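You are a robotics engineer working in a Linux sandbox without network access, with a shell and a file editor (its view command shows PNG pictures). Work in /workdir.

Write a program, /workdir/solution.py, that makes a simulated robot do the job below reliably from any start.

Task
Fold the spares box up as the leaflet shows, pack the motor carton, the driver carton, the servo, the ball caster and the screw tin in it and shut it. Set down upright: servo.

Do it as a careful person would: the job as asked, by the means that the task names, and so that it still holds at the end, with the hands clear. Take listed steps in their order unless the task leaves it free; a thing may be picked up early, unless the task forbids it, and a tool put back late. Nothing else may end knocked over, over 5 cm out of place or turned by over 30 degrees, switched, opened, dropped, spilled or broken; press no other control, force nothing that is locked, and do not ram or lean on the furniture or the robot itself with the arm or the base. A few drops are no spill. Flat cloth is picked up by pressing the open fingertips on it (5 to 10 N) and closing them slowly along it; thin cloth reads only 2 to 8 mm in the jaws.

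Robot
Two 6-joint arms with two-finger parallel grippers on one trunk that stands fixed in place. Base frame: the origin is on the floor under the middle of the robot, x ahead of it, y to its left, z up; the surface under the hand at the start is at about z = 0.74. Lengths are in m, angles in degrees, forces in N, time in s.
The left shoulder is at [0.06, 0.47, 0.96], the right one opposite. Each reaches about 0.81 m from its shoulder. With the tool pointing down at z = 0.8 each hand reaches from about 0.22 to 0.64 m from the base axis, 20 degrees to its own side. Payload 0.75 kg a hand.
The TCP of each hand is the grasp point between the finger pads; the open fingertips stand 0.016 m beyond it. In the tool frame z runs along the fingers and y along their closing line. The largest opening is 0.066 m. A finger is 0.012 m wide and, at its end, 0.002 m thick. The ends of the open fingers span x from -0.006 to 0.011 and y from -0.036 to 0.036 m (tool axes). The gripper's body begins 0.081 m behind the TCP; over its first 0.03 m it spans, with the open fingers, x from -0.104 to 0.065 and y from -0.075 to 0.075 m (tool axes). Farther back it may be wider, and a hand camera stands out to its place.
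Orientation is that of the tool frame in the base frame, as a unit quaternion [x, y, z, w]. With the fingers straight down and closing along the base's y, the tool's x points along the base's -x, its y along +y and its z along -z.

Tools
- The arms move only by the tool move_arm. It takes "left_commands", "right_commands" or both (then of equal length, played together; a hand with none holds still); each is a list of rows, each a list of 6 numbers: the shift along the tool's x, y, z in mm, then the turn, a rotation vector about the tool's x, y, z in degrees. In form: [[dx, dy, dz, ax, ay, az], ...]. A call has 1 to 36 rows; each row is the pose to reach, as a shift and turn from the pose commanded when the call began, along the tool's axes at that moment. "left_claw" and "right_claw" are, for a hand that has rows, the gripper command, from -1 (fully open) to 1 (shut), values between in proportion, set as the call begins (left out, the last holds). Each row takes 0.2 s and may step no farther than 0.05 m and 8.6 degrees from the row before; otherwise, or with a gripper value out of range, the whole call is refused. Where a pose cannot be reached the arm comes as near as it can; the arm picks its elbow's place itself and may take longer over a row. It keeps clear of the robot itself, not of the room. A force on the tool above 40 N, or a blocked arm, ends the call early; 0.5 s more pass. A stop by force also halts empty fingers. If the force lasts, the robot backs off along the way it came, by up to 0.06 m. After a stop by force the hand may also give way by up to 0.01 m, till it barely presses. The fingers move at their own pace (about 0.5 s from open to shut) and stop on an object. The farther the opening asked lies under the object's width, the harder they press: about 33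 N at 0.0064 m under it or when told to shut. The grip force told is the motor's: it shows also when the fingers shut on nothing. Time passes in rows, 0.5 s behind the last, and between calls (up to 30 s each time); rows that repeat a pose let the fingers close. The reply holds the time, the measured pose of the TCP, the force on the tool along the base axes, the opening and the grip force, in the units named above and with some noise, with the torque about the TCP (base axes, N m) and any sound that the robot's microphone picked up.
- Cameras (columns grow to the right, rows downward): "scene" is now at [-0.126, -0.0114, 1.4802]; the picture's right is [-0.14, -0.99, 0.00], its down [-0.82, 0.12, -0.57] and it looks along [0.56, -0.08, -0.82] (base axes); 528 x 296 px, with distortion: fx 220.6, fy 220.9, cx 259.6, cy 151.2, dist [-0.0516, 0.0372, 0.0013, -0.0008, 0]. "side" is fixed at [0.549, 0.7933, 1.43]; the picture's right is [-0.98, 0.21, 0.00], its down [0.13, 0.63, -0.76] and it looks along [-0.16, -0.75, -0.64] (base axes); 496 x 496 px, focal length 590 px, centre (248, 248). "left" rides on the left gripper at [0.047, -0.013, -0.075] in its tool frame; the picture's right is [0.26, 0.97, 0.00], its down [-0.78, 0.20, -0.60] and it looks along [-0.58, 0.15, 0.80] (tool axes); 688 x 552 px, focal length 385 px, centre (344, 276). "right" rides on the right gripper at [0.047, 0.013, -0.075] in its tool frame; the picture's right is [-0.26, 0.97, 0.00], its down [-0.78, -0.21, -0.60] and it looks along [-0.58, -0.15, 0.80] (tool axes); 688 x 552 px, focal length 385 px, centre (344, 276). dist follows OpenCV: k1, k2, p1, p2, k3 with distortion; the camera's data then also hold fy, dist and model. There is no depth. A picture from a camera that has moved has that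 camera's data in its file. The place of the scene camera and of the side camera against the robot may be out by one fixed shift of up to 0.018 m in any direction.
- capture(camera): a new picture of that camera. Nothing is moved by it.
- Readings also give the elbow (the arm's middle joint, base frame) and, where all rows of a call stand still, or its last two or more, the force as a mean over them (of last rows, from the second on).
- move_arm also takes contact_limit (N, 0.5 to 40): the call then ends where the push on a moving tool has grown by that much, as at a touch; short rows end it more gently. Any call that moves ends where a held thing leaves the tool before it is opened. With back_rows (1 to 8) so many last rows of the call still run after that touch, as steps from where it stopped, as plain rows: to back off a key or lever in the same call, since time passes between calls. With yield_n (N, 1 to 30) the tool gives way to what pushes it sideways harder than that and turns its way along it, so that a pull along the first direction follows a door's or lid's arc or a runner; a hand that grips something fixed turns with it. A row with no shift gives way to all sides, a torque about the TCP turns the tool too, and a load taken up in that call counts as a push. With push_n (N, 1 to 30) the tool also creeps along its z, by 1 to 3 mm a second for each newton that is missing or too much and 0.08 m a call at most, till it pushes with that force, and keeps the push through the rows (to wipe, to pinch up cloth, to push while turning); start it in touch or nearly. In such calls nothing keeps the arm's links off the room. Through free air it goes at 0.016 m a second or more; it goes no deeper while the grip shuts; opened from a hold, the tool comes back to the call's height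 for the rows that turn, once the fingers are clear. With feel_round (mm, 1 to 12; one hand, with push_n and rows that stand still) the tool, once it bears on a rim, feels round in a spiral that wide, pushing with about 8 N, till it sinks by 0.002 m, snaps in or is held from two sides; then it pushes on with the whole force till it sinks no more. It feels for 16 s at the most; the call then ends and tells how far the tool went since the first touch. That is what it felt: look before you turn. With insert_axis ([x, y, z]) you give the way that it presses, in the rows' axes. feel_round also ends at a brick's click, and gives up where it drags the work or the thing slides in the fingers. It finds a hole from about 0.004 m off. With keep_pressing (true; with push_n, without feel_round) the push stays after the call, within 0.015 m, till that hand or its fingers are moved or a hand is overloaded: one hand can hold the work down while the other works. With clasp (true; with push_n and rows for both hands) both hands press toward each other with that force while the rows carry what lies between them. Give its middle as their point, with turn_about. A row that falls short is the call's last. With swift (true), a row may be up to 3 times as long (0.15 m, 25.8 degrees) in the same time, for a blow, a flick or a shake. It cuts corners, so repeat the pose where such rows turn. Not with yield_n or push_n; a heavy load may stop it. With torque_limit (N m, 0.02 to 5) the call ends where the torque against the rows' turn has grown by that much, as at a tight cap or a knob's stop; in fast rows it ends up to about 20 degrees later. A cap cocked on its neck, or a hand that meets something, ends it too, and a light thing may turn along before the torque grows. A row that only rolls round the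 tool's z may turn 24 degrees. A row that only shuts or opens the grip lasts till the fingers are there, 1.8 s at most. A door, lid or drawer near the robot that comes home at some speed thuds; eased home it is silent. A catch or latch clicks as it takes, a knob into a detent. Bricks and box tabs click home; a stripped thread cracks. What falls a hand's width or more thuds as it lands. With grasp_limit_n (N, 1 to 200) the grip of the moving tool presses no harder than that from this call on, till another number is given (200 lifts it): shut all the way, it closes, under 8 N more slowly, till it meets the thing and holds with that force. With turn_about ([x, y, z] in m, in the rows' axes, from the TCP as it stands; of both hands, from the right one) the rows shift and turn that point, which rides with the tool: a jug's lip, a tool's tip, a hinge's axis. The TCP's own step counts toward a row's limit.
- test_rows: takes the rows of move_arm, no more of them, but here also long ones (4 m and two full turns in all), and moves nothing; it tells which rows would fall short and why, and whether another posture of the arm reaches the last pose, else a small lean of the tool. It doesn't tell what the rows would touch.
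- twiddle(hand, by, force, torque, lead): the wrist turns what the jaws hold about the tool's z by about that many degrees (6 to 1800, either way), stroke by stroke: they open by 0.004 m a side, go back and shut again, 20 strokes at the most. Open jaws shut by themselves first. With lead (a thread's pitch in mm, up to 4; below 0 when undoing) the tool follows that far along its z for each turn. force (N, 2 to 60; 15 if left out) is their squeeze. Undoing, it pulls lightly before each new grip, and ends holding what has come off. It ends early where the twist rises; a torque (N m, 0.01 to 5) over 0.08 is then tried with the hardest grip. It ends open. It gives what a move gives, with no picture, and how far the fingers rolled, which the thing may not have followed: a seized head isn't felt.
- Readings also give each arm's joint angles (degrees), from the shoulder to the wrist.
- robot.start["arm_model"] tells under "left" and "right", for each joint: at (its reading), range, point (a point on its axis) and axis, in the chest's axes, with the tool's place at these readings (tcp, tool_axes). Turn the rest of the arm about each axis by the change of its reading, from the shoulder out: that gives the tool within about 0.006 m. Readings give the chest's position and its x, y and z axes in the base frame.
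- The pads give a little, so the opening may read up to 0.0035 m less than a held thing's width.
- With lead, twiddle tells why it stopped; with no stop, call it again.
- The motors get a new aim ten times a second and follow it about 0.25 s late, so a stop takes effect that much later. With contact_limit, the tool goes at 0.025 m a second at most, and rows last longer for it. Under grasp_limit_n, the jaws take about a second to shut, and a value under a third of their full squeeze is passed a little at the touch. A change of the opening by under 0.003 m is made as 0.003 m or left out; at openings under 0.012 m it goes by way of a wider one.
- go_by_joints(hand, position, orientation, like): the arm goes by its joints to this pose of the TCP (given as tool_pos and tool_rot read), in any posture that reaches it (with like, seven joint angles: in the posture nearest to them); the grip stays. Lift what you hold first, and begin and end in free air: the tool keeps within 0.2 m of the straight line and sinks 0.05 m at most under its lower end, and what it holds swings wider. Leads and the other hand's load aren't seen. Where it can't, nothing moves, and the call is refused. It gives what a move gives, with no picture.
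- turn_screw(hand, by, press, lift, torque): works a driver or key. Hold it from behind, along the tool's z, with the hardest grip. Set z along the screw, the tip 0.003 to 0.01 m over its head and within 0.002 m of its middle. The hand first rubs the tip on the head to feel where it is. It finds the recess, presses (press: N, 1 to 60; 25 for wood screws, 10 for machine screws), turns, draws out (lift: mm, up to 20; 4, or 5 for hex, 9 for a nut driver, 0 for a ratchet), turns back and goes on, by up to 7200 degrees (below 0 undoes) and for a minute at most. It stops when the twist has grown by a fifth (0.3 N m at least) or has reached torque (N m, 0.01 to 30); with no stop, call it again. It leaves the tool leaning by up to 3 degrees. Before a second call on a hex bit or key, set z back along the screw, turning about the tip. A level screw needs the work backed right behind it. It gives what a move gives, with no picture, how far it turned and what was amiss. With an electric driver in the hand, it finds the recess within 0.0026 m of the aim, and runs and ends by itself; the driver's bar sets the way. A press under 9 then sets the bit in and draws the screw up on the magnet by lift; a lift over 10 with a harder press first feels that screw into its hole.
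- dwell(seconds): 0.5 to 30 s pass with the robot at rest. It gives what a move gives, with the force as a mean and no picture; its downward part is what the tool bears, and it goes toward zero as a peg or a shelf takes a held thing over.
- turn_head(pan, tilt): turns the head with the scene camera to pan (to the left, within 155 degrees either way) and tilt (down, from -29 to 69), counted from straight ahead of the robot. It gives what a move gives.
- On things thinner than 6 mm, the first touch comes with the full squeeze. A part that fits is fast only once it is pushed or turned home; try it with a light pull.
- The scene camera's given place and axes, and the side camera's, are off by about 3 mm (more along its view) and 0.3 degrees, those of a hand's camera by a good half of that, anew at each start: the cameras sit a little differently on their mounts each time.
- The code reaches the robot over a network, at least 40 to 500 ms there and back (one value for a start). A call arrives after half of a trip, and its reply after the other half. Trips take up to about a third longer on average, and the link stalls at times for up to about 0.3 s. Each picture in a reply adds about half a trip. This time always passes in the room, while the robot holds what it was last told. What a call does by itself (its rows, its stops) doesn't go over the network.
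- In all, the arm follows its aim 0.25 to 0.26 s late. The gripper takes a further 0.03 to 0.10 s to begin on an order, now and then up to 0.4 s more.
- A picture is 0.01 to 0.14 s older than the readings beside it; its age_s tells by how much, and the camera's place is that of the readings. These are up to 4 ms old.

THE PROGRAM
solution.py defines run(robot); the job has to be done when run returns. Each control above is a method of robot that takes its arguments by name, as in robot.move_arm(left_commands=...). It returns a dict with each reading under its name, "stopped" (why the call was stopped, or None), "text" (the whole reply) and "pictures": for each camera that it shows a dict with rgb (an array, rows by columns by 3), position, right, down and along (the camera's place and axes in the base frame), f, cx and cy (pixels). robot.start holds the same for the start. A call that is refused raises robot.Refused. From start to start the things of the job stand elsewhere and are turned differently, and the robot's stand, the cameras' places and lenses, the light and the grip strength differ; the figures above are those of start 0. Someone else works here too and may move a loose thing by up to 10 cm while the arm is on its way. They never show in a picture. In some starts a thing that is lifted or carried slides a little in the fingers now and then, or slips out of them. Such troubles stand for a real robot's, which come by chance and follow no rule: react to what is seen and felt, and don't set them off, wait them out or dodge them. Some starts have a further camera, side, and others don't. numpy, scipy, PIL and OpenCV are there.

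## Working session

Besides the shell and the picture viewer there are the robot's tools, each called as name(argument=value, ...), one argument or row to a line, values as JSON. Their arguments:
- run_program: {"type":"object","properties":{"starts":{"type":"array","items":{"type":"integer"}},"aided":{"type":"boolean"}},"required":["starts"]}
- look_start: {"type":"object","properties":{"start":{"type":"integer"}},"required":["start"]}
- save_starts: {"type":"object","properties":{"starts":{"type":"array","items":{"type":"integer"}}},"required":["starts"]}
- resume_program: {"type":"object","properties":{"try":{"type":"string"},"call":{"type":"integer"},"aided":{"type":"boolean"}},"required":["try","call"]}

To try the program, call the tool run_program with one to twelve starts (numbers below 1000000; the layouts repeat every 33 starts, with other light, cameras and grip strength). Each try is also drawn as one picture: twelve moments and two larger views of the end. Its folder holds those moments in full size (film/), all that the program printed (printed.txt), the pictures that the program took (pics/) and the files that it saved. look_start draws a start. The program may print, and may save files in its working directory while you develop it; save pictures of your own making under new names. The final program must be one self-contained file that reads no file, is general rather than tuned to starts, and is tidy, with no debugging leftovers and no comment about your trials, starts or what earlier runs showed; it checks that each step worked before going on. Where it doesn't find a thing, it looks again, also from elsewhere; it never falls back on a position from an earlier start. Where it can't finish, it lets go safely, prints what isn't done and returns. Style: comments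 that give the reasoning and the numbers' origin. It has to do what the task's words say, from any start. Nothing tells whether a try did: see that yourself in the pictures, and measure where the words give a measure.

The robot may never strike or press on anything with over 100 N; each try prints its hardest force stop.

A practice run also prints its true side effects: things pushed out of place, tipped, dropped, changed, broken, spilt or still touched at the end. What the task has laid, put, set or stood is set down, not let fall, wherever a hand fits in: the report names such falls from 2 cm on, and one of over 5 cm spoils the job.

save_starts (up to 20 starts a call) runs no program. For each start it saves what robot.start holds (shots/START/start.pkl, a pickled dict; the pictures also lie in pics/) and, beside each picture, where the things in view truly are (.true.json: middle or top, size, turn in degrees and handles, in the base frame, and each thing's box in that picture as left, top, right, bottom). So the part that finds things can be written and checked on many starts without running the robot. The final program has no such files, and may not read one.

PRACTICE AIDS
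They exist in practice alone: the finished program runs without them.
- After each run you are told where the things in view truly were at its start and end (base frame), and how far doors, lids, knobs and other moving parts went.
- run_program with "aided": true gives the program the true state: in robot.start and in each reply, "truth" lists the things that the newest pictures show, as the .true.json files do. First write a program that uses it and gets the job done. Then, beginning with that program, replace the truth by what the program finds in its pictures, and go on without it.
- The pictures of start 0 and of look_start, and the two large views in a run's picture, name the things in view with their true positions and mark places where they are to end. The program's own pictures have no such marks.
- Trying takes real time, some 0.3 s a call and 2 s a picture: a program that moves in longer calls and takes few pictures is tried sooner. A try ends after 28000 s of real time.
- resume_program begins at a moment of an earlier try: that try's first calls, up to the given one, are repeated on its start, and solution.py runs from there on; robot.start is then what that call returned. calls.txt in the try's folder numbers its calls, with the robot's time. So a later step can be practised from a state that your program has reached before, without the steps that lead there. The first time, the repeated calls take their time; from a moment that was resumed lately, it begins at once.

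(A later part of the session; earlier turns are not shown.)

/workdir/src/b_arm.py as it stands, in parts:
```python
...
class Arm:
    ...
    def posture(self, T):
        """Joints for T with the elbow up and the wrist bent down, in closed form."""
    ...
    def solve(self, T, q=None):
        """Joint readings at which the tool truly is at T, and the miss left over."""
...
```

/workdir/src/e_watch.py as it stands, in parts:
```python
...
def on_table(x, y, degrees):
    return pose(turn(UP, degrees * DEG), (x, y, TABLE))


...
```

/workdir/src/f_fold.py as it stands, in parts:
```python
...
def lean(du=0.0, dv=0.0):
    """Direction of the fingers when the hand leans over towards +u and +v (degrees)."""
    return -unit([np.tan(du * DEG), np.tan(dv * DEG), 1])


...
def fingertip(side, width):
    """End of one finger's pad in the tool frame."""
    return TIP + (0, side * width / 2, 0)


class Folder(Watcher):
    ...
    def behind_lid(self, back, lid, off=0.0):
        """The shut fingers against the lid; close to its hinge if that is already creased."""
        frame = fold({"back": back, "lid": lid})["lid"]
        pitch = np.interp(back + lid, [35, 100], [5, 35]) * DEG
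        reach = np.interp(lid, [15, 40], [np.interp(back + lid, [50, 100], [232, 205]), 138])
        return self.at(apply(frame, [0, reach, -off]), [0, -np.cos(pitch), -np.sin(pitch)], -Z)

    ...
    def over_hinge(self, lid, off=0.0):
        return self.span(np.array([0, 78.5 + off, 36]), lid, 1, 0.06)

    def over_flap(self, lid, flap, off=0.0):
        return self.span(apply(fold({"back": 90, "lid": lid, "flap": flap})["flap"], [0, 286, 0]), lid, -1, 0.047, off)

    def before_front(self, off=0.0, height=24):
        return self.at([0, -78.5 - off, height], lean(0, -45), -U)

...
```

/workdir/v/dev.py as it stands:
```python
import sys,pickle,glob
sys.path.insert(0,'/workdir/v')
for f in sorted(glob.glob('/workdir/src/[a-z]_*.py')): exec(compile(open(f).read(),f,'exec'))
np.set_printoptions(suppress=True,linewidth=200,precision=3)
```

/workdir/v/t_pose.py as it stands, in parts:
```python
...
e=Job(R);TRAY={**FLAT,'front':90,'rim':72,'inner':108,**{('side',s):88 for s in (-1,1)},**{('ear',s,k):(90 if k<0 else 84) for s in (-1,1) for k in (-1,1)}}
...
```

```bash
cd /workdir; cat src/g_items.py
```

```text
# ---------------------------------------------------------------- the things to pack

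def block(length, width, low, high):
    return np.array(list(product((-length / 2, length / 2), (-width / 2, width / 2), (low, high)))) / 1000


def drum(length, width, low, high):
    return np.array([(length / 2 * np.cos(a), width / 2 * np.sin(a), z)
                     for a in np.arange(0, 360, 20) * DEG for z in (low, high)]) / 1000


# Colour, whether the part that is gripped is round, its width (m), the convex parts (long side
# along x), a white patch on top (x, height, diameter) and the place in the box (mm). The places
# leave room for the fingers between the columns and for the lid's flap in front; the rear ones
# come first, since the hand leans forward.
Thing = namedtuple("Thing", "colour round width parts patch slot")
THINGS = {
    "screw tin": Thing("red", True, 0.042, [drum(42, 42, 0, 20)], (0, 20, 23), (-46, 40)),
    "ball caster": Thing("metal", True, 0.025, [drum(46, 27, 0, 2), drum(25, 25, 0, 18)], None, (6, 42)),
    "motor carton": Thing("green", False, 0.030, [block(70, 30, 0, 30)], None, (52, 10)),
    "driver carton": Thing("blue", False, 0.042, [block(55, 42, 0, 18)], None, (-46, -18)),
    "servo": Thing("black", False, 0.020, [block(40, 20, 0, 27), block(54, 20, 18, 21)], (10.5, 31, 20), (6, -18)),
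}
WORK_X, WORK_Y = 0.535, -0.112      # the blank and the hands that fold it sweep the table up to here
GRIP = 20               # N: enough against sliding, and gentle with the cartons


def marks(c, colour):
    """+1 where the picture has that colour, -1 where it has the ground's, 0 where it cannot tell."""
    # Tints against a neutral grey; the table has -0.25 and -0.47.
    green, blue, light = np.log(c[..., 1] / c[..., 0]) - 0.25, np.log(c[..., 2] / c[..., 0]) - 0.47, c[..., 1]
    kinds = {"green": np.minimum((green - 0.15) / 0.15, (green - blue - 0.03) / 0.06),
             "blue": np.minimum((blue - 0.25) / 0.15, (blue - green - 0.08) / 0.08),
             "red": (-green - 0.45) / 0.12}
    coloured = np.max(list(kinds.values()), 0) > 0
    grey = ~coloured & (blue > -0.27)
    # Metal is told from card and bench by being brighter or darker than what is around it.
    level = np.log(light / (cv2.medianBlur(np.uint8(np.clip(light * 60, 1, 255)), 61) / 60))
    even = cv2.blur(np.float32(grey), (61, 61)) > 0.6
    kinds["metal"] = np.where(grey & (light > 0.5) & ~(even & (abs(level) < 0.13)), 1, -1)
    kinds["black"] = np.maximum((0.4 - light) / 0.1, np.minimum((0.95 - light) / 0.2, (blue + 0.32) / 0.08))
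    kinds["white"] = np.minimum((light - 0.8) / 0.3, (blue + 0.37) / 0.1)
    mark = np.clip(kinds[colour], -1, 1)
    mark[coloured & (mark < 0 if colour in ("green", "blue", "red") else True) | (light < 0.03)] = 0
    return np.float32(mark)


def locate(view, name, near, reach, cell=0.001, allowed=None):
    """Slide the thing's outline over the picture, within reach of a pose: best score (to 1) and pose."""
    thing, middle, m = THINGS[name], np.r_[near[:2, 3], TABLE], int(0.085 / cell)
    s = np.arange(-m - int(reach / cell), m + int(reach / cell) + 1) * cell
    P = middle + np.stack(np.meshgrid(s, s, [0], indexing="ij"), -1)[:, :, 0]
    c, P = view.colours(view.project(P)), P[m:-m, m:-m]
    seen, white = marks(c, thing.colour), marks(c, "white")
    barred = 0 if allowed is None else ~lookup(allowed, P.reshape(-1, 3)).reshape(P.shape[:2])

    def shadow(T, parts):
        shape = np.zeros((2 * m + 1, 2 * m + 1), np.float32)
        for part in parts:
            Q = (cast(apply(T, part), view.camera[:3, 3]) - middle)[:, 1::-1] / cell + m
            cv2.fillConvexPoly(shape, cv2.convexHull(np.round(Q * 8).astype(np.int32)), 1, shift=3)
        return shape

    found = []
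    for a in range(0, {"red": 1, "black": 360}.get(thing.colour, 180), 3 if cell < 0.002 else 10):
        T = pose(turn(UP, a * DEG), middle)
        shape, score = shadow(T, thing.parts), -1.0 * barred
        ring = cv2.dilate(shape, np.ones((2 * int(0.0095 / cell) + 1,) * 2)) - shape
        if thing.patch:
            x, z, size = thing.patch
            patch, core = (shadow(T, [drum(d, d, z, z) + (x / 1000, 0, 0)]) for d in (size + 2500 * cell, size - 3000 * cell))
            shape *= 1 - patch
            score = score + (cv2.matchTemplate(white, core / core.sum(), cv2.TM_CCORR) - 1) / 5
        score = score + cv2.matchTemplate(seen, shape / shape.sum() - ring / ring.sum(), cv2.TM_CCORR) / 2
        at = np.unravel_index(score.argmax(), score.shape)
        found.append((score[at], pose(T[:3, :3], P[at])))
    return max(found, key=lambda f: f[0])


def footprint(name, T, margin=0.0):
    size = np.ptp(np.vstack(THINGS[name].parts), axis=0) / 2 + margin
    if THINGS[name].round:
        return apply(T, drum(2000 * size[0], 2000 * size[0], 0, 0)[::2])
    return apply(T, np.array([(-1, -1), (0, -1), (1, -1), (1, 1), (0, 1), (-1, 1)]) @ np.diag(size)[:2])


def tall(name):
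    return np.vstack(THINGS[name].parts)[:, 2].max()


def hold(name, width, back, flip, aside):
    """Tool pose with the jaws along y round the thing, the hand leaning `back` along x and `aside`."""
    R = turn(U, aside * DEG) @ tool_axes([np.sin(back * DEG), 0, -np.cos(back * DEG)], flip * V)
    low = 0.007 + 0.004 * np.sin(back * DEG) + (width / 2 + 0.01) * abs(np.sin(aside * DEG))
    middle = np.array([0, 0, max(0.6 * tall(name), low + 0.004)])       # the pads cross the thing about there
    return pose(R, middle + R[:, 2] * (middle[2] - low) / -R[2, 2] - R @ TIP)


# The thing's pose once it is in the jaws, the tool's pose against it, its width between the pads,
# the opening that goes round it, and the hand's lean.
Grasp = namedtuple("Grasp", "cost start tool width opening lean")


class Packer(Folder):
    """Finds the loose things and moves them with the right hand. self.things holds their poses."""

    def __init__(self, robot):
        super().__init__(robot)
        self.things, self.packed = {}, set()

    def map_table(self):
        for hand in HANDS:
            self.away(hand)
        self.survey(self.view("scene"))

    def find(self, name, view):
        """Find a thing in a wide view: where it was, else near there, else anywhere."""
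        was = self.things.get(name)
        bench = 0.2 if was is not None else 0.03
        allowed = (self.ground == 0) & (GRID[..., 0] > 0.24) & (GRID[..., 1] > self.seam - bench)
        allowed &= grid_cover(faces(self.box, self.angles)) == 0
        # The head's picture of a thing is some ten pixels wide; it takes less to confirm a place.
        for near, reach, least in [(was, 0.012, 0.24), (was, 0.13, 0.45)] * (was is not None) + [
                (on_table(0.48, -0.12, 0), 0.3, 0.45)]:
            score, T = locate(view, name, near, reach, 0.003, allowed)
            self.note("find %s %.2f %.2f" % (name, reach, score)) if score <= least else None
            if score > least:
                if was is None or apart(T, was)[0] > 0.009:      # a close look is more exact
                    self.things[name] = T
                return True
        return False

    def find_all(self, names):
        """Look with the head, and for what it misses with the right hand from high above."""
        self.away("right")
        view = self.view("scene")
        missing = [n for n in names if not self.find(n, view)]
        for x, y in ((0.58, -0.14), (0.38, -0.12), (0.45, 0.06), (0.5, -0.3)):
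            T = self.viewpoint("right", np.array([x, y, TABLE]), 0.36) if missing else None
            if T is not None:
                self.travel("right", T)
                view = self.view("right")
                missing = [n for n in missing if not self.find(n, view)]
        self.away("right")
        return missing

    def close_view(self, target, distance):
        self.rise("right")
        self.travel("right", self.viewpoint("right", target, distance))
        return self.view("right")

    def inspect(self, name):
        """Measure a thing from close by."""
        score, T = locate(self.close_view(self.things[name][:3, 3] + UP * 0.01, 0.22), name, self.things[name], 0.04)
        self.note("inspect %s %.2f" % (name, score))
        if score < 0.45:
            del self.things[name]
            raise Upset(f"the {name} is not where it was")
        self.things[name] = T

    def count_in(self):
        """Look into the box for what has been put there."""
        view = self.close_view(apply(self.box, [0, 0, 0.01]), 0.27)
        for name in THINGS:
            score, T = locate(view, name, self.slot(name), 0.02)
            self.note("in box %s %.2f %s %s" % (name, score, name in self.packed, ((inv(self.slot(name)) @ T)[:2, 3] * 1000).round()))

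    def put_down(self):
        arm = self.arms["right"]
        self.follow({"right": [shifted(arm.now, UP * (TABLE + 0.008 - apply(arm.now, TIP)[2]))]}, contact_limit=15)

    def clutter(self, but):
        """Heights of all that the fingers have to keep clear of when they take that thing."""
        heights = self.heights(0) + 0.02 * (~self.plain & (GRID[..., 1] < self.seam - 0.02))
        heights[grid_cover([footprint(but, self.things[but], 0.03)]) > 0] *= 0
        heights = np.maximum(heights, self.heights(0))
        for name, T in self.things.items():
            if name != but:
                heights = np.maximum(heights, grid_cover([footprint(name, T, 0.006)]) * (tall(name) + 0.006))
        return heights

    def handy(self, T):
        return (hand_points(T)[-len(HULL):, 2].min() > TABLE + 0.015
                and all(self.reaches("right", shifted(T, UP * z)) for z in (0, 0.06)))

    def grasps(self, name, square):
        """Ways to take the thing: `square` across it, or else end to end or at a slant."""
        thing, heights, found = THINGS[name], self.clutter(name), []
        slants = [(0, 0)] if square else list(product((0,) if thing.round else range(-45, 46, 15), (0, -8, 8, -15, 15)))
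        out = unit((self.things[name][:3, 3] - self.arms["right"].shoulder) * (1, 1, 0))
        for spin, (skew, aside) in product(range(0, 360, 30 if thing.round else 180 if square else 90), slants):
            endwise = spin % 180 and not thing.round
            width = np.ptp(np.vstack(thing.parts)[:, 0]) if endwise else thing.width
            opening = (width + 0.01) / np.cos(skew * DEG) + 0.012 * abs(np.tan(skew * DEG))
            # The closing jaws turn the thing square to them.
            start, facing = self.things[name] @ pose(turn(UP, skew * DEG)), pose(turn(UP, spin * DEG))
            if opening > OPEN + 0.003 or (start @ facing)[:3, 0] @ out < -0.3:
                continue
            opening = min(opening + 0.008, OPEN)
            for back, flip in product(range(0, 57, 8), (1, -1)):
                G = facing @ hold(name, width, back, flip, aside)
                short = max(0, -self.room(start @ G, heights, opening))
                if short < 0.012 and self.handy(start @ G):
                    cost = 0.3 * back + 1.5 * abs(skew) + 3 * abs(aside) + 20 * bool(endwise) + 4000 * short
                    # A round thing has no side of its own: it is taken to face the hand.
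                    found.append(Grasp(cost, start @ facing, inv(facing) @ G, width, opening, back) if not endwise
                                 else Grasp(cost, start, G, width, opening, back))
        return found

    def route(self, name, start, goal, G):
        """Poses of the thing on a low way to the goal, so that it would not fall far; or None."""
        arm, heights = self.arms["right"], self.heights()
        short = wrap(rotvec(inv(start) @ goal)[2])
        for via, spin in product((None, (0.46, -0.17), (0.52, -0.26)), (short, short - 2 * np.pi * np.sign(short))):
            stops = np.array([start[:2, 3], via or start[:2, 3], goal[:2, 3]])
            run = np.r_[0, np.cumsum(np.linalg.norm(np.diff(stops, axis=0), axis=1) + 1e-6)]
            way = [pose(turn(UP, s * spin) @ start[:3, :3], [*(np.interp(s * run[-1], run, c) for c in stops.T), TABLE])
                   for s in np.linspace(0, 1, 2 + int(max(run[-1] / 0.025, abs(spin) / (7 * DEG))))]
            lift = np.array([lookup(heights, footprint(name, T)).max() for T in way])
            if lift[2:-1].max(initial=0) > 0.07:
                continue
            lift = np.minimum(np.maximum.reduce([lift, np.r_[lift[1:], 0], np.r_[0, lift[:-1]]]), 0.048) + 0.01
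            way = [shifted(T, UP * z) for T, z in zip(way, lift)]
            joints = np.array([arm.posture(T @ G) for T in way])
            if (abs(np.diff(joints, axis=0)).max() < 30 * DEG and min(self.room(T @ G, heights, 0.04) for T in way) > 0
                    and all(self.reaches("right", T @ G) for T in way)):
                return [start, *way, goal]

    def plan(self, name, grasps, goals, heights=None):
        """The best grasp and way to one of the goals (cost, pose)."""
        options = sorted(product(grasps, goals),
                         key=lambda o: o[0].cost + o[1][0] + 3 * abs(rotvec(inv(o[0].start) @ o[1][1])[2]))
        fitting = ((grasp, goal) for grasp, (_, goal) in options[:1500]
                   if (heights is None or self.room(goal @ grasp.tool, heights, grasp.width + 0.012) > 0)
                   and self.handy(goal @ grasp.tool))
        for grasp, goal in islice(fitting, 40):
            way = self.route(name, grasp.start, goal, grasp.tool)
            if way:
                return grasp, way

    def shift(self, name, grasp, way):
        """Take the thing and carry it along the way."""
        hand, arm, G = "right", self.arms["right"], grasp.tool
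        T = grasp.start @ G
        self.rise(hand)
        self.travel(hand, self.above(T, least=0.06))
        score, seen = locate(self.view(hand), name, self.things[name], 0.02)
        self.note("before %s %.2f %.1f" % (name, score, 1000 * apart(seen, self.things[name])[0]))
        if score < 0.3 or apart(seen, self.things[name])[0] > 0.012:
            raise Upset(f"the {name} has been moved")
        self.follow({hand: [shifted(T, UP * 0.035)]}, claws={hand: grasp.opening}, free=True)
        self.follow({hand: [T]}, step=0.01)
        if not self.settle(hand, T, 0.002, 2) and apart(arm.now, T)[0] > 0.006:
            raise Upset(f"the fingers do not get down beside the {name}")
        self.grip(hand, 0, rows=6, grasp_limit_n=GRIP)
        self.note("got", hand)
        if not grasp.width - 0.005 < arm.width < grasp.opening - 0.004:
            raise Upset(f"the {name} is not between the fingers")
        self.load, held = name, min(arm.width, grasp.width)
        self.follow({hand: [W @ G for W in way[1:-1]]}, step=0.025, hold=0, relax=False)
        self.note("over", hand)
        if arm.width < held - 0.012:
            raise Upset(f"the {name} has slipped")
        self.follow({hand: [shifted(way[-1] @ G, UP * 0.012)]}, step=0.015, hold=0, relax=False, onward=True)
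        self.follow({hand: [way[-1] @ G]}, step=0.004, onward=True)
        self.settle(hand, way[-1] @ G, 0.003, 1)
        self.note("put", hand)
        self.load, self.things[name] = None, way[-1]
        self.grip(hand, max(arm.width, grasp.width) + 0.009, grasp_limit_n=200)
        self.rise(hand)

    def in_the_way(self, name):
        P = footprint(name, self.things[name])
        return np.any((P[:, 0] < WORK_X) & (P[:, 1] > WORK_Y))

    def free_spots(self, name):
        """Bare places aside from the work, as (cost, pose), the long side towards the right shoulder."""
        x, y, shoulder = GRID[..., 0], GRID[..., 1], self.arms["right"].shoulder
        free = (self.plain | (grid_cover([footprint(name, self.things[name], 0.025)]) > 0) & (y > self.seam)) & (self.heights(0) == 0)
        free &= grid_cover([footprint(n, T) for n, T in self.things.items() if n != name] or [GRID[:1, 0]]) == 0
        half = np.ptp(np.vstack(THINGS[name].parts)[:, 0]) / 2
        space = cv2.distanceTransform(np.uint8(free), cv2.DIST_L2, 5) * CELL - half
        out = np.hypot(x - shoulder[0], y - shoulder[1])
        cost = (1500 * np.clip(0.024 - space, 0, 1) + 150 * np.clip(out - 0.58, 0, 1) + 8 * (y < self.seam + 0.02) * (1 + 3 * (name == "ball caster"))
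                + 40 * np.linalg.norm(GRID - self.things[name][:3, 3], axis=2))
        cost[(space < 0.006) | (x < 0.27) | (x < WORK_X + half + 0.016) & (y > WORK_Y - half - 0.016) | (y > -0.03) | (y < self.seam - 0.17) | (out > 0.7) | (out < 0.33)] = np.inf
        spots = []
        while len(spots) < 30 and np.isfinite(cost.min()):
            at = np.unravel_index(cost.argmin(), cost.shape)
            bearing = np.degrees(np.arctan2(y[at] - shoulder[1], x[at] - shoulder[0]))
            # A hand that leans far back can only come near with the wrist turned aside.
            spots += [(cost[at] + abs(a) * (0.1 + 0.6 * (out[at] > 0.58)), on_table(x[at], y[at], bearing + a))
                      for a in (0, -45, 45)]
            cost[np.hypot(x - x[at], y - y[at]) < 0.03] = np.inf
        return spots

    def park(self, name):
        """Put the thing on a free spot. If no square grasp is in reach, a slanting one will do."""
        spots = self.free_spots(name)
        for square in (True, False):
            plan = self.plan(name, self.grasps(name, square), spots, self.clutter(name))
            if plan:
                self.shift(name, *plan)
                return True
        return False

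    def slot(self, name):
        return self.box @ pose(turn(UP, 90 * DEG), np.r_[THINGS[name].slot, CARD] / 1000)

    def stow(self, name):
        """Put the thing in its place in the box, or at least more handily; False if it cannot be moved."""
        self.inspect(name)
        # The hand leans over the front wall, which leaves less room at the front places.
        most = min(25 + 0.35 * (THINGS[name].slot[1] + 18), 40)
        plan = self.plan(name, [g for g in self.grasps(name, True) if g.lean <= most], [(0, self.slot(name))])
        if not plan:
            return self.park(name)
        self.shift(name, *plan)
        self.packed.add(name)
        return True
```

```bash
cd /workdir; cat src/h_job.py; cat v/x3.py; cat v/brief.sh; cat v/side.py; cat v/t_pose.py; cat /tmp/t.py
```

```text
# ---------------------------------------------------------------- the job

class Job(Packer):
    """The steps in the leaflet's order, each looked at and repeated till it has worked."""

    locked = False      # whether the front wall's tabs have clicked in

    def saw(self, *creases, **how):
        """Look at creases that were worked on, each given as (name, expected, lowest, highest)."""
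        self.angles.update({c[0]: c[1] for c in creases})
        self.look({c[0]: c[2:] for c in creases}, **how)

    def swept(self, places):
        """How much the box would run into on its way through these poses."""
        things = ~self.plain & (GRID[..., 0] > 0.26) | (self.ground > 0)
        shapes = [P for B in line(self.box, places, 0.02, 4 * DEG) for P in faces(B, self.angles)[::2]]
        return np.sum(things * grid_cover(shapes))

    def way_to(self, place):
        """Poses for dragging the blank. Under the fingertips it turns by only about a degree
        per centimetre that it slides, so it is led to and fro where the way is too short."""
        x, y, yaw = place
        start, left = self.box[:2, 3], wrap(yaw * DEG - rotvec(self.box)[2])
        ways = []
        for aside, stroke, count in product((0, -0.025), (0, 0.04, 0.08, 0.12), (1, 2)):
            stops = np.array([start, (min(start[0], x) + aside, start[1]),
                              *[(x + aside, y + stroke), (x + aside, y)] * count, (x, y)])
            run = np.cumsum(np.linalg.norm(np.diff(stops, axis=0), axis=1))
            undone = np.sign(left) * np.maximum(abs(left) - 1.5 * run, 0) / DEG
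            way = [on_table(*p, yaw - a) for p, a in zip(stops[1:], undone)]
            ways.append((self.swept(way) + 5 * abs(undone[-1]) + 20 * run[-1], way))
        return min(ways, key=lambda w: w[0])[1]

    def bring(self, place, slack=1):
        """Slide the empty box to the place where the arms can do the next step."""
        for _ in range(6):
            off = inv(on_table(*place)) @ self.box
            if np.all(abs(np.r_[off[:2, 3], rotvec(off)[2]]) < slack * np.array([0.008, 0.012, 3.5 * DEG])):
                return
            if not self.haul(place):
                self.drag(self.way_to(place))
            self.saw()
        raise GiveUp("the box does not slide to the place of work")

    # Each step below returns True if its aim is reached. If not, it does one piece of work
    # towards it and looks at the result.

    def clear_table(self):
        self.find_all(THINGS)
        # The caster goes first, to get a spot on the brown table, where it shows best.
        todo = sorted(filter(self.in_the_way, self.things), key=lambda n: n != "ball caster")
        if todo:
            self.map_table()
        for name in todo:
            self.inspect(name)
            if not self.in_the_way(name) or self.park(name):
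                break
        return not todo

    def raise_side(self, s):
        side, ear, place = ("side", s), ("ear", s, REAR), SIDE_PLACES[s]
        angle, bent = self.angles[side], self.angles[ear]
        if angle > 72:
            return True
        if angle > 35:
            self.bring(place, 4)
            self.crease_side(s, place)
            self.saw((side, 78, angle - 8, 96), (ear, bent, 0, 44), far=s == FAR)
        elif bent < 12 and angle < 12:
            self.bring(place)
            self.pinch((115.5 * s, 73.5), V, 52.7, -s * V)
            self.saw((ear, 20, 0, 36), far=s == FAR)
        else:
            self.bring(place, 2)
            self.saw((side, self.tip_side(s), angle - 4, 84), (ear, bent, 0, 44), far=s == FAR)

    def tuck_ears(self, s):
        todo = [e for e in (REAR, FRONT) if self.angles["ear", s, e] < 65]
        if not todo:
            return True
        self.bring(EAR_PLACES[s])
        along = lean(20, -42) if s == NEAR else lean(0, -40)
        closing = turn(along, 30 * DEG * (s == NEAR)) @ np.cross(Z, along)
        self.pin("right", (72, -162) if s == NEAR else (-55, -158), along, closing, force=8)
        for e in todo:
            self.crease_ear(s, e)
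            self.angles["ear", s, e] = 80
        self.away("right")
        self.saw(*[(("ear", s, e), 80, 0, 96) for e in todo], (("side", s), 78, 60, 96))

    def fold_front(self):
        if self.locked:
            return True
        if self.angles["front"] < 9:
            self.bring(EAR_PLACES[NEAR])
            self.set_crease(FRONT, ("ear", NEAR, REAR), 55)
            return self.saw(("front", 19, 0, 44))
        self.bring(FRONT_PLACE)
        if self.angles["front"] < 80:
            self.hold_side(FRONT_PLACE)
            self.roll_front()
        else:
            self.take_front("right", -20)
        self.locked = self.lock_tabs()
        self.away("right")
        self.grip("left", 0.024)
        self.angles.update({n: 89 for s in (NEAR, FAR) for n in (("side", s), ("ear", s, FRONT))})
        if self.locked:
            self.angles.update(front=90, rim=90, inner=90)
            return self.saw()
        self.saw(("front", 90, 12, 94), ("rim", 90, 0, 98), ("inner", 90, 0, 110))

    def raise_back(self):
        if self.angles["back"] + 0.75 * self.angles["lid"] > 29:
            return True
        self.bring(LID_PLACE, 3)
        self.set_back(LID_PLACE)
        self.angles.update({("ear", s, REAR): 84 for s in (NEAR, FAR)})
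        self.saw(("back", 37, 0, 64), ("lid", 0, -8, 24))

    def slide(self, place):
        """Slide the tray by its front wall; the right hand keeps hold of it."""
        self.away("left")
        self.take_front("right")
        self.carry("right", place)

    def let_go(self):
        self.grip("right", 0.03)
        self.away("right")

    def fold_wing(self, s):
        if self.angles["wing", s] > 76:
            return True
        self.slide((*LID_PLACE[:2], -20 if s == NEAR else 6))
        self.crease_wing(s)
        self.let_go()
        self.saw((("wing", s), 87, 0, 112))

    def fold_flap(self):
        if self.angles["flap"] > 40:
            return True
        self.slide((*LID_PLACE[:2], -6))
        self.crease_flap()
        self.let_go()
        self.saw(("flap", 62, 0, 72), ("back", self.angles["back"], 10, 64))

    def pack(self):
        gap, turned = apart(self.box, on_table(*PACK_PLACE))
        if not self.packed and (gap > 0.015 or turned > 6 * DEG):
            self.slide(PACK_PLACE)
            self.let_go()
            return self.saw()
        self.map_table()
        self.count_in()
        todo = [name for name in THINGS if name not in self.packed]
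        missing = self.find_all(todo)
        for name in todo:
            if name not in missing and self.stow(name):
                break
        return not todo

    def close(self):
        if self.angles["back"] + self.angles["lid"] > 170:
            return True
        self.slide(SHUT_PLACE)
        self.lift_lid()
        self.lower_lid()
        self.tuck_flap()
        self.angles.update(back=90, lid=90)
        self.away("right")
        self.saw(("back", 90, 30, 94), ("lid", 90, 0, 94))

    def steps(self):
        """What is to be done, the step that does it, and the creases that it works on."""
        for s, name in ((NEAR, "near"), (FAR, "far")):
            yield f"raise the {name} side wall", partial(self.raise_side, s), {("side", s): (0, 96), ("ear", s, REAR): (0, 44)}
        for s, name in ((FAR, "far"), (NEAR, "near")):
            yield f"turn the {name} ears in", partial(self.tuck_ears, s), {("ear", s, e): (0, 96) for e in (FRONT, REAR)}
        yield "roll the front wall over and lock it", self.fold_front, {"front": (0, 94), "rim": (0, 98), "inner": (0, 110)}
        yield "crease the back wall", self.raise_back, {"back": (0, 64), "lid": (-8, 24)}
        for s, name in ((NEAR, "near"), (FAR, "far")):
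            yield f"crease the lid's {name} wing", partial(self.fold_wing, s), {("wing", s): (0, 112)}
        yield "crease the lid's flap", self.fold_flap, {"flap": (0, 72)}
        yield "pack the five things", self.pack, {}
        yield "shut the lid", self.close, {"back": (30, 94), "lid": (0, 94)}

    def withdraw(self):
        """Let go, without dropping a load from a height, and take both hands away."""
        arm = self.arms["right"]
        if self.load and arm.width > THINGS[self.load].width - 0.005:
            self.put_down()
        self.load = None
        for hand in HANDS:
            self.grip(hand, min(self.arms[hand].width + 0.02, OPEN), grasp_limit_n=200)
        for hand in HANDS:
            self.away(hand)

    def insist(self, step, doubts={}, tries=8):
        """Repeat a step till it has worked. After a mishap, let go and look again first."""
        upset = False
        for _ in range(tries):
            try:
                if upset:
                    self.withdraw()
                    self.look(doubts, close=False)
                    self.look(doubts)
                    upset = False
                if step():
                    return
            except Upset as mishap:
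                print("beginning the step anew:", mishap)
                self.note("UPSET %s" % mishap)
                upset = True
        raise GiveUp("the step keeps going wrong")

    def do(self, step, doubts):
        if step not in (self.pack, self.close):
            self.insist(self.clear_table, tries=14)
        self.insist(step, doubts, 20 if step == self.pack else 8)


SIDE_PLACES = {NEAR: (0.392, 0.16, 0), FAR: (0.373, 0.17, 4)}
EAR_PLACES = {NEAR: (0.385, 0.17, -5), FAR: (0.352, 0.18, 4)}
FRONT_PLACE = (0.39, 0.08, 0)
LID_PLACE = (0.38, 0.06, 0)
PACK_PLACE = (0.36, 0.0, 0)
SHUT_PLACE = (0.38, 0.05, -6)


def run(robot):
    job = Job(robot)
    todo = list(job.steps())
    try:
        job.calibrate()
        while todo:
            job.do(*todo[0][1:])
            todo.pop(0)
    except (GiveUp, Upset, robot.Refused) as reason:
        print(f"Giving up: {reason}. Not done:", "; ".join(step[0] for step in todo))
    try:
        job.withdraw()
    except (Upset, robot.Refused) as reason:
        print("The hands could not be taken clear:", reason)
from chk import *
from x2 import NAMES,QUIET
import traceback,time
Top=Job if 'Job' in globals() else Folder
class X(Top):
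    """logs against the truth when aided; keeps all pictures"""
    def __init__(s,robot):
        s.f=open('log.txt','w',buffering=1);s.n=-1;s.shots=[];s.tang={};s.tthings={};s.gauge=np.eye(4);s.last={};s.fresh=[];s.marks={}
        s.t0=time.time();Top.__init__(s,robot)
    def p(s,*a): print(s.n,*a,file=s.f)
    def truth(s,r):
        for t in r.get('truth',[]):
            s.tthings[t['name']]=t
            if 'now' in t and t['name'][11:] in NAMES: s.tang[NAMES[t['name'][11:]]]=t['now']
        s.fresh=r.get('truth',[])
    def take(s,r):
        s.n+=1;s.truth(r)
        for l in r['text'].split('\n'):
            if not l.startswith(QUIET+('taken',)): s.p('#',l[:200])
        if r.get('stopped') and getattr(s,'verbose',0): s.p('STOP',repr(r['stopped']),[k for k in r if 'sound' in k or 'heard' in k])
        Top.take(s,r)
        if r.get('stopped') and 'held thing' not in r['stopped']: s.note('stop L','left');s.note('stop R','right')
        return r
    def tbox(s):
        if 'spares box' not in s.tthings: return None
        b=s.tthings['spares box'];A=[(0,0)];B=[b['centre'][:2]];yaw=b['yaw']
        piv={'front wall':(0,-.0765),'back wall':(0,.0765),'left side':(-.0915,0),'right side':(.0915,0)}
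        for t in s.fresh:
            if t['name'][11:] in piv and 'pivot' in t: A.append(piv[t['name'][11:]]);B.append(t['pivot'][:2])
        A=np.array(A,float);B=np.array(B);a=A-A.mean(0);b=B-B.mean(0)
        if np.ptp(A,axis=0).max()>0.1: yaw=(np.degrees(np.arctan2((a[:,0]*b[:,1]-a[:,1]*b[:,0]).sum(),(a*b).sum()))+yaw)/2
        R=turn(UP,yaw*DEG);return pose(R,[*(B.mean(0)-R[:2,:2]@A.mean(0)),TABLE])
    def shot(s,name):
        r=s.robot.capture(camera=name);s.n+=1;s.truth(r);pic=r['pictures'][name]
        s.shots.append(dict(n=s.n,cam=name,pic=pic,q={h:s.arms[h].q for h in HANDS},w={h:s.arms[h].width for h in HANDS},ang=dict(s.tang),things=dict(s.tthings),tbox=s.tbox(),gauge=s.gauge,box=s.box,angles=dict(s.angles)))
        return r
    def picture(s,name): return s.shot(name)['pictures'][name]
    def view(s,name):
        v=Top.view(s,name);s.shots[-1]['camera']=v.camera.copy();return v
    def cap(s,*cams):
        for c in cams:
            if c!='side' or s.has_side: s.shot(c)
    def boxerr(s):
        T=s.tbox()
        if T is None: return ''
        d=inv(s.gauge@T)@s.box;return 'err(%.1f %.1f %.1f)'%(*d[:2,3]*1000,rotvec(d)[2]/DEG)
    def look(s,ranges={},far=False,close=True):
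        t=time.time();Top.look(s,ranges,far,close);s.shots[-1]['ranges']=ranges;s.shots[-1]['hand']=close
        s.p('look',s.boxerr(),' '.join('%s=%.0f%s'%(nm(k),v,'/%.0f'%s.tang[k] if k in s.tang else '') for k,v in s.angles.items() if k in ranges or abs(v-s.tang.get(k,v))>2.5),'(%.3f %.3f %.0f)'%(*s.box[:2,3],rotvec(s.box)[2]/DEG))
        if getattr(s,'cheat',0):
            for k,v in s.tang.items():
                if abs(v-s.angles[k])>6 and any(NAMES.get(t['name'][11:])==k for t in s.fresh): s.angles[k]=v
    def swing(s,h,q,depth=3):
        if depth<3: s.p('split',h,depth)
        Top.swing(s,h,q,depth)
    def report(s,sightings,misses):
        s.p('calib',' '.join('%s%.1f'%(g[0][0],np.linalg.norm(m)) for g,m in zip(sightings,misses)),s.boxerr(),'t%.0f'%(time.time()-s.t0))
        if s.tbox() is not None: s.gauge=s.box@inv(s.tbox())
        s.sightings=sightings
    def note(s,tag,h=None):
        o=''
        if 'spares box' in s.tthings: b=s.tthings['spares box'];o='(%.3f %.3f %.0f%s)'%(*b['centre'][:2],b['yaw'],' t%s'%b['tilt'] if b['tilt'] else '')
        if h: a=s.arms[h];o+=' tip%s F%s w%.1f'%(s.where(h).round().astype(int).tolist(),a.force.round().astype(int).tolist(),a.width*1000)
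        s.p(tag,o,' '.join('%s=%.0f'%(nm(k),v) for k,v in s.tang.items() if abs(v-s.last.get(k,0))>0.9))
        s.last={k:(v if abs(v-s.last.get(k,0))>0.9 else s.last.get(k,0)) for k,v in s.tang.items()}
    def state(s): return {k:v for k,v in s.__dict__.items() if k not in ('f','robot','shots','marks','reply')}
    def mark(s,tag):
        import copy
        s.marks[s.n]=copy.deepcopy(s.state());s.p('MARK',tag,'t%.0f'%(time.time()-s.t0))
    def save(s):
        pickle.dump(s.shots,open('shots.pkl','wb'));pickle.dump(s.marks,open('marks.pkl','wb'))
def runner(f,resume=None):
    def run(robot):
        if resume:
            e=X.__new__(X);e.__dict__.update(pickle.load(open('/workdir/runs/%s/marks.pkl'%resume[0],'rb'))[resume[1]])
            e.f=open('log.txt','w',buffering=1);e.robot=robot;e.shots=[];e.marks={};e.t0=time.time();e.reply=robot.start;e.load=getattr(e,'load',None);e.clicks=getattr(e,'clicks',0);e.things=getattr(e,'things',{});e.packed=getattr(e,'packed',set())
        else: e=X(robot);e.has_side='side' in robot.start['pictures']
        try: f(e)
        except Exception: print(" | ".join(l.strip()[-60:] for l in traceback.format_exc().split("\n") if "File" in l and "src" in l)[-300:],traceback.format_exc().strip().split("\n")[-1][:300],file=e.f)
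        e.p('END t%.0f'%(time.time()-e.t0));e.save()
    return run

def whole(e,first=0,last=99):
    if not hasattr(e,'seam'): e.calibrate();e.mark('calibrated')
    for k,(text,step,doubts) in enumerate(e.steps()):
        if first<=k<=last: e.do(step,doubts);e.mark('%d %s'%(k,text))
    e.withdraw();e.cap('side','scene');e.note('end');e.p({nm(k):round(v) for k,v in e.tang.items()})
# brief.sh RUN [from] [to]
awk -v a=${2:-0} -v b=${3:-99999} '$1>=a && $1<=b' /workdir/runs/$1/log.txt | grep -v "^[0-9]*   press\|in box.*False\|^[0-9]* \(down\|shut\|pinched\|held\|ear clamp\|ear over\|third\|half\|narrow\)" | sed -e 's/rim=90\/[0-9]* inner=90\/[0-9]* //' | cut -c1-${W:-150}
"""side.py RUN:n[:cam] ... -> crops of the box"""
from x3 import *
from m import montage
ims=[];L=[];C={}
for a in sys.argv[1:]:
    r,n,*_=a.split(':')
    if r not in C: C[r]=pickle.load(open('/workdir/runs/%s/shots.pkl'%r,'rb'))
    s=min(C[r],key=lambda s:abs(s['n']-int(n)));im=s['pic']['rgb'][...,::-1]
    if s['cam'] in ('side','scene'):
        c=View(s['pic'],stated(s['pic'])).project(apply(s['box'],[0,0,.05])).astype(int);h=100 if s['cam']=='side' else 55
        im=cv2.resize(cv2.copyMakeBorder(im,h,h,h,h,0)[c[1]:c[1]+2*h,c[0]:c[0]+2*h],(460,460),interpolation=cv2.INTER_CUBIC)
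    else: im=cv2.resize(im,(573,460))
    ims.append(im);L.append('%s %d %s'%(r[-7:],s['n'],s['cam']))
cv2.imwrite('/workdir/pics/t.png',montage(ims,3,1,L))
from chk import *
st=pickle.load(open('/workdir/shots/20/start.pkl','rb'))
class R: start=st
e=Job(R);TRAY={**FLAT,'front':90,'rim':72,'inner':108,**{('side',s):88 for s in (-1,1)},**{('ear',s,k):(90 if k<0 else 84) for s in (-1,1) for k in (-1,1)}}
def test(tag,place,angles,**hw):
    e.box=on_table(*place);qs={};ws={};ok=''
    for h,(f,w) in hw.items():
        T=f();a=e.arms[h];qs[h],m=a.solve(T,a.posture(T));ws[h]=w
        if m>0.001: ok+=' MISS-'+h
    o=clearances(e.arms,qs,ws,e.box,angles,hands=list(hw))
    print(tag,ok,'hands=%.0f'%o.get('hands',999),brief(o,20))
if __name__=='__main__':
  for ur,dur in ((-20,0),(20,0),(45,0),(60,0),(45,10)):
    for ul,du,dv,cl in ((-65,0,0,-V),(-65,-10,20,U),(-65,0,30,U),(-65,-15,10,-V),(-65,0,20,U)):
        test((ur,dur,ul,du,dv,cl[:2]),FRONT_PLACE,TRAY,right=(lambda:e.at([ur,-73,12],lean(dur,0),V),0.009),left=(lambda:e.at([ul,-70,50],lean(du,dv),cl),0))
import sys; sys.path.insert(0,'/workdir/v')
from t_pose import *
A={**FLAT,'front':90,'rim':90,'inner':90,'back':90,'flap':62,**{(k,s):88 for s in (-1,1) for k in ('side','wing')},**{('ear',s,k):88 for s in (-1,1) for k in (-1,1)}}
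P=SHUT_PLACE
test('appr',P,{**A,'lid':60},left=(lambda:e.over_hinge(60),.06),right=(lambda:shifted(e.over_flap(60,30,30),e.box[:3,1]*-.03),.047))
test('appr2',P,{**A,'lid':60},left=(lambda:e.over_hinge(60),.06),right=(lambda:e.over_flap(60,40,25),.047))
test('take',P,{**A,'lid':66},left=(lambda:e.over_hinge(60),.06),right=(lambda:e.over_flap(66,45),.047))
B=lambda:e.at([0,78.5,36],lean(0,60),V,fingertip(1,.06))
test('push',P,{**A,'lid':68,'flap':104},left=(B,.06),right=(lambda:e.over_flap(68,104),.047))
test('in',P,{**A,'lid':79,'flap':104},left=(B,.06),right=(lambda:e.over_flap(79,104),.047))
test('home',P,{**A,'lid':90,'flap':90},left=(B,.06),right=(lambda:e.at([0,-22,47],lean(0,-15),V,fingertip(1,OPEN)),OPEN))
test('rim',FRONT_PLACE,{**A,'back':0,'flap':0},right=(lambda:e.at([0,-71,48],lean(0,-10),-U),OPEN))
test('retry',P,{**A,'back':50,'lid':52},left=(lambda:e.behind_lid(50,52,12),0))
test('retry',P,{**A,'back':90,'lid':52},left=(lambda:e.behind_lid(90,52,0),0))
```

```bash
cd /workdir; ls runs | tail -8; sh v/brief.sh 056_start27 685 900; echo; sh v/brief.sh 056_start15 735 900; python /tmp/t.py
```

```text
051_start30
052_start20
053_start20
054_start20
055_start20
056_start13
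056_start15
056_start27
690 in box screw tin 0.52 True [ 3. -1.] (0.363 0.002 0) 
690 in box ball caster 0.34 True [2. 0.] (0.363 0.002 0) 
690 in box motor carton 0.84 True [ 1. -3.] (0.363 0.002 0) 
690 in box driver carton 0.86 True [0. 0.] (0.363 0.002 0) 
690 in box servo 0.74 True [1. 1.] (0.363 0.002 0) 
692 MARK 9 pack the five things t1378
694 UPSET the box has been moved (0.363 0.002 0) 
698 look err(1.4 -4.9 -0.6) back=29/33 lid=8/4 (0.360 -0.003 -1)
702 look err(1.9 -3.6 0.1) back=30/33 lid=6/4 (0.361 -0.002 -0)
712 up (0.384 0.051 -6) tip[1, 61, 128] F[-1, 1, -2] w0.0 lid=12
719 stop (0.385 0.052 -6) tip[0, -82, 24] F[-2, -2, -2] w59.5 
721 lid 56 (0.385 0.052 -6) tip[3, 60, 57] F[-2, 4, 0] w60.3 nBE=90 back=91 lid=53 fBE=90
727 ready (0.389 0.050 -4) tip[0, -100, 52] F[0, 0, 1] w0.0 lid=68
735 pushed (0.390 0.047 -3) tip[2, 50, 58] F[2, 1, -2] w59.8 
742 out (0.393 0.042 -5) tip[4, -63, 59] F[-13, -24, -6] w0.0 nBE=89 flap=111 back=85 lid=77 fBE=89
745 # stopped in row 1 (right hand): the force on the tool passed its limit at 40 N (the readings are from after the stop); the commanded pose is now 
745 UPSET stopped in row 1 (right hand): the force on the tool passed its limit at 40 N (the readings are from after the stop); the commanded pose is 
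752 look err(1.9 -2.6 0.4) back=81/86 lid=7/63 flap=62/66 nBE=84/89 fBE=84/89 (0.398 0.070 -7)
756 look err(0.4 -2.4 0.8) back=46/49 lid=50/48 flap=62/66 fBE=84/89 (0.397 0.070 -6)
768 up (0.394 0.043 -6) tip[10, 24, 108] F[-7, 19, 10] w0.0 nBE=86 flap=60 back=74 lid=59
775 stop (0.389 0.052 -7) tip[1, -82, 25] F[1, 1, 0] w59.5 flap=53 back=79 lid=62 inner=95
777 lid 56 (0.388 0.061 -8) tip[2, 48, 72] F[-3, -2, 11] w58.2 nBE=89 flap=52 back=86 lid=86
783 ready (0.389 0.063 -8) tip[0, -100, 52] F[-4, -6, 0] w0.0 flap=38 lid=88
791 pushed (0.390 0.064 -8) tip[3, 47, 64] F[-2, -4, 25] w56.6 
798 out (0.390 0.064 -8) tip[0, -48, 75] F[3, 2, 0] w0.0 flap=31
804 left off (0.390 0.066 -8) tip[0, -45, 48] F[4, 4, 10] w0.0 flap=-25
812 UPSET the box does not look as it should (0.389 0.064 -9) nBE=86 flap=-3 back=52 lid=56 fW=86
816 look err(5.7 -0.6 -0.4) back=90/52 lid=90/56 flap=62/-3 fBE=84/88 (0.390 0.062 -10)
820 UPSET the box does not look as it should (0.389 0.064 -9) 
824 look err(7.8 -0.3 -0.7) back=90/52 lid=90/56 flap=62/-3 fBE=84/88 (0.392 0.062 -10)
828 UPSET the box does not look as it should (0.389 0.064 -9) 
832 look err(5.2 -0.3 -0.9) back=90/52 lid=90/56 flap=62/-3 fBE=84/88 (0.390 0.062 -10)
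836 UPSET the box does not look as it should (0.389 0.064 -9) 
840 look err(6.8 -0.6 -0.4) back=90/52 lid=90/56 flap=62/-3 fBE=84/88 (0.391 0.062 -10)
844 UPSET the box does not look as it should (0.389 0.064 -9) 
848 look err(8.4 -1.0 -0.1) back=90/52 lid=90/56 flap=62/-3 fBE=84/88 (0.393 0.061 -9)
852 UPSET the box does not look as it should (0.389 0.064 -9) 
852 END t1651

736 in box screw tin 0.54 True [1. 1.] (0.363 -0.003 0) 
736 in box ball caster 0.33 True [1. 1.] (0.363 -0.003 0) 
736 in box motor carton 0.85 True [ 3. -1.] (0.363 -0.003 0) 
736 in box driver carton 0.84 True [1. 2.] (0.363 -0.003 0) 
736 in box servo 0.76 True [-1.  2.] (0.363 -0.003 0) 
738 MARK 9 pack the five things t1381
747 up (0.382 0.048 -6) tip[2, 62, 128] F[1, 1, 0] w0.0 lid=11 inner=100
754 stop (0.383 0.049 -6) tip[1, -82, 24] F[-1, 0, 0] w60.5 lid=12 inner=99
756 lid 56 (0.383 0.049 -6) tip[3, 59, 56] F[6, 0, -1] w59.8 back=91 lid=55 fBE=90
762 ready (0.383 0.047 -5) tip[0, -100, 53] F[-2, -2, 0] w0.0 nBE=90
770 pushed (0.383 0.047 -5) tip[-2, 51, 51] F[3, 1, 2] w59.8 
777 out (0.385 0.045 -5) tip[0, -48, 75] F[1, 1, 1] w0.0 lid=88 flap=92
783 left off (0.385 0.045 -5) tip[1, -45, 48] F[-1, -2, 1] w0.0 
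790 look err(-1.2 -1.6 0.5) back=90/90 lid=90/92 flap=73/89 nBE=84/90 fBE=84/90 (0.381 0.046 -5)
790 MARK 10 shut the lid t1464
795 end (0.385 0.045 -5) fS=89
795 {'back': 90, 'nS': 89, 'nBE': 90, 'front': 89, 'fS': 89, 'nFE': 90, 'lid': 92, 'fBE': 90, 'rim': 80, 'flap': 89, 'nW': 88, 'fW': 88, 'inner': 99, 
795 END t1468
appr  MISS-right hands=44 l:fing-back=1 l:fing-lid=0 r:limdeg=0 r:elbowdeg=3
appr2  MISS-right hands=46 l:fing-back=1 l:fing-lid=0 r:limdeg=0 r:elbowdeg=0
take  hands=19 l:fing-back=1 l:fing-lid=5 r:limdeg=13 r:fing-lid=0 hands=19
push  hands=57 l:fing-back=1 r:fing-lid=0 r:fing-flap=0
in  hands=65 l:fing-back=1 r:fing-rim=5 r:fing-lid=0 r:fing-flap=0
home  hands=65 l:fing-back=1 r:fing-lid=0
rim  hands=999 r:limdeg=18 r:fing-front=0 r:fing-rim=0 r:fing-inner=1
retry  hands=999 
retry  hands=999 l:fing-lid=0
```

```bash
cd /workdir; cat v/chk.py | head -70; cat > /tmp/t.py <<'E'
import sys; sys.path.insert(0,'/workdir/v')
from t_pose import *
def marg(h,T):
    a=e.arms[h];q,m=a.solve(T,a.posture(T))
    sp=np.degrees(np.ptp(a.limits,axis=1)/2-abs(q-a.limits.mean(1)))
    return 'MISS' if m>.001 else 'w%.0f/s%.0f/e%.0f/r%.0f'%(np.degrees(q[4]),sp[1],sp[2],min(sp[3],sp[5]))
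for P in ((0.38,0.05,-6),(0.37,0.02,-6),(0.36,0,0),(0.36,0,-10),(0.37,0.02,-15)):
    e.box=on_table(*P);print(P)
    print(' L',[marg('left',T) for T in (e.behind_lid(33,4,12),e.behind_lid(60,12),e.behind_lid(90,12),e.over_hinge(20,12),e.over_hinge(60),e.at([0,78.5,36],lean(0,60),V,fingertip(1,.06)))])
    print(' R',[marg('right',T) for T in (e.at([0,-73,22],-Z,V),e.before_front(45,75),e.before_front(4),e.over_flap(60,62,20),e.over_flap(60,62),e.over_flap(66,62),e.over_flap(68,104),e.over_flap(79,106))])
E
python /tmp/t.py
```

```text
from dev import *
from scipy.spatial import cKDTree
def _box(x,y,z,d=8):
    g=[np.linspace(a,b,max(2,int((b-a)/d)+1)) for a,b in (x,y,z)]
    P=np.stack(np.meshgrid(*g,indexing='ij'),-1).reshape(-1,3)
    on=np.any([(P[:,i]==g[i][0])|(P[:,i]==g[i][-1]) for i in range(3)],0)
    return P[on]
BODY=np.vstack([_box((-35,35),(-78,78),(-112,-75)),_box((-120,-55),(-22,22),(-150,-95)),_box((-55,-35),(-15,15),(-150,-112)),_box((40,65),(-28,28),(-100,-78)),_box((-30,30),(-30,30),(-200,-112))])
def fingers(w):
    P=[]
    for z in np.arange(16,-76,-4.):
        k=min((16-z)/76,1)
        for x in np.linspace(-6-28*k,11+17*k,4):
            for y in (0,2+26*k):
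                P+=[(x,w/2+y,z),(x,-w/2-y,z)]
    return np.array(P)
def cloud(arm,q,w):
    T=arm.actual(q);_,pts,_=arm.chain(q)
    F=apply(T,fingers(w*1000)/1000);Bd=apply(T,BODY/1000)
    links=np.vstack([np.linspace(pts[4],pts[2],25),np.linspace(pts[2],pts[1],20)])
    return F,Bd,links
def panel_dist(P,name,frames):
    Q=apply(inv(frames[name]),P);poly=np.array(PANELS[name][3],np.float32)
    a=poly;b=np.roll(poly,-1,0);d=b-a
    t=np.clip(((Q[:,None,:2]-a)*d).sum(2)/(d*d).sum(1),0,1);e=np.linalg.norm(Q[:,None,:2]-a-t[...,None]*d,axis=2).min(1)
    x,y=Q[:,0:1],Q[:,1:2];ins=(((a[:,1]>y)!=(b[:,1]>y))&(x<d[:,0]*(y-a[:,1])/np.where(d[:,1]==0,1e-9,d[:,1])+a[:,0])).sum(1)%2==1
    return np.hypot(np.where(ins,0,e),np.maximum(abs(Q[:,2]-1.5)-1.5,0))
def nm(n): return n if isinstance(n,str) else {-1:'n',1:'f'}[n[1]]+({'side':'S','wing':'W'}.get(n[0]) or {-1:'FE',1:'BE'}[n[2]])
def clearances(arms,qs,ws,B,angles,hands=HANDS,leaf=0.545):
    out={};C={h:cloud(arms[h],qs[h],ws[h]) for h in qs};fr=fold(angles)
    for h in hands:
        F,Bd,L=C[h];A=np.vstack([F,Bd]);k=h[0]+':';q=qs[h];a=arms[h]
        out[k+'table']=min(Bd[:,2].min(),L[:,2].min()-0.035)*1000-740
        m=(A[:,1]>-0.15)&(A[:,1]<0.45)&(A[:,2]<1.02)
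        if m.any(): out[k+'leaf']=((leaf+(A[m,2]-.74)*.555-A[m,0])*0.875).min()*1000
        out[k+'plat']=np.hypot(np.maximum(A[:,0]-.175,0),np.maximum(A[:,2]-.833,0)).min()*1000
        out[k+'wristdeg']=abs(q[4])/DEG; out[k+'limdeg']=np.minimum(q-a.limits[:,0],a.limits[:,1]-q).min()/DEG
        out[k+'elbowdeg']=(q[2]-a.limits[2,0])/DEG
        Pb=apply(inv(B),Bd)*1000;Pf=apply(inv(B),F)*1000
        for n in PANELS:
            out[k+'body-'+nm(n)]=panel_dist(Pb,n,fr).min(); out[k+'fing-'+nm(n)]=panel_dist(Pf,n,fr).min()
    if len(C)==2:
        l,r=C['left'],C['right'];tl,tr=cKDTree(np.vstack(l[:2])),cKDTree(np.vstack(r[:2]))
        out['hands']=1000*min(tl.query(np.vstack(r[:2]))[0].min(),tl.query(r[2])[0].min()-.035,tr.query(l[2])[0].min()-.035,cKDTree(l[2]).query(r[2])[0].min()-.07)
    return out
def brief(out,lim=15):
    return ' '.join('%s=%.0f'%(k,v) for k,v in out.items() if v<(6 if 'fing-' in k else 10 if 'elbow' in k else lim))
def merge(a,b):
    for k,v in b.items(): a[k]=min(a.get(k,1e9),v)
    return a
(0.38, 0.05, -6)
 L ['w87/s23/e66/r93', 'w68/s42/e62/r92', 'w52/s44/e69/r99', 'w58/s32/e67/r86', 'w40/s38/e73/r114', 'w55/s33/e68/r86']
 R ['w66/s18/e60/r114', 'w29/s43/e65/r60', 'w27/s32/e74/r54', 'MISS', 'w98/s7/e22/r112', 'w80/s18/e46/r113', 'w71/s20/e52/r115', 'w50/s26/e70/r122']
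(0.37, 0.02, -6)
 L ['w85/s24/e64/r89', 'w65/s42/e62/r88', 'w49/s43/e70/r97', 'w55/s32/e68/r82', 'w38/s37/e76/r114', 'w52/s32/e69/r83']
 R ['w60/s24/e72/r115', 'w31/s46/e59/r53', 'w28/s35/e66/r46', 'w89/s21/e44/r113', 'w86/s20/e48/r112', 'w73/s26/e61/r114', 'w64/s27/e66/r116', 'w46/s32/e80/r125']
(0.36, 0, 0)
 L ['w83/s27/e53/r78', 'w59/s46/e54/r76', 'w41/s46/e66/r88', 'w50/s34/e62/r69', 'w31/s38/e73/r109', 'w47/s34/e64/r70']
 R ['w57/s27/e78/r123', 'w37/s46/e60/r52', 'w34/s35/e66/r45', 'w84/s27/e55/r119', 'w81/s26/e58/r119', 'w70/s30/e68/r121', 'w62/s31/e72/r124', 'w45/s34/e85/r135']
(0.36, 0, -10)
 L ['w85/s22/e69/r89', 'w66/s40/e67/r91', 'w51/s41/e75/r100', 'w56/s30/e72/r85', 'w40/s34/e80/r117', 'w53/s30/e74/r87']
 R ['w56/s28/e80/r111', 'w28/s50/e51/r46', 'w27/s38/e59/r35', 'w84/s27/e56/r109', 'w81/s27/e59/r108', 'w69/s31/e70/r110', 'w60/s32/e75/r112', 'w41/s36/e88/r121']
(0.37, 0.02, -15)
 L ['w90/s19/e81/r96', 'w72/s36/e75/r98', 'w58/s39/e79/r106', 'w62/s27/e78/r94', 'w47/s33/e83/r120', 'w59/s28/e79/r95']
 R ['w59/s25/e74/r105', 'w23/s49/e53/r45', 'w22/s37/e61/r34', 'w89/s21/e46/r103', 'w86/s21/e49/r103', 'w72/s27/e62/r105', 'w63/s28/e67/r106', 'w43/s33/e83/r113']
```

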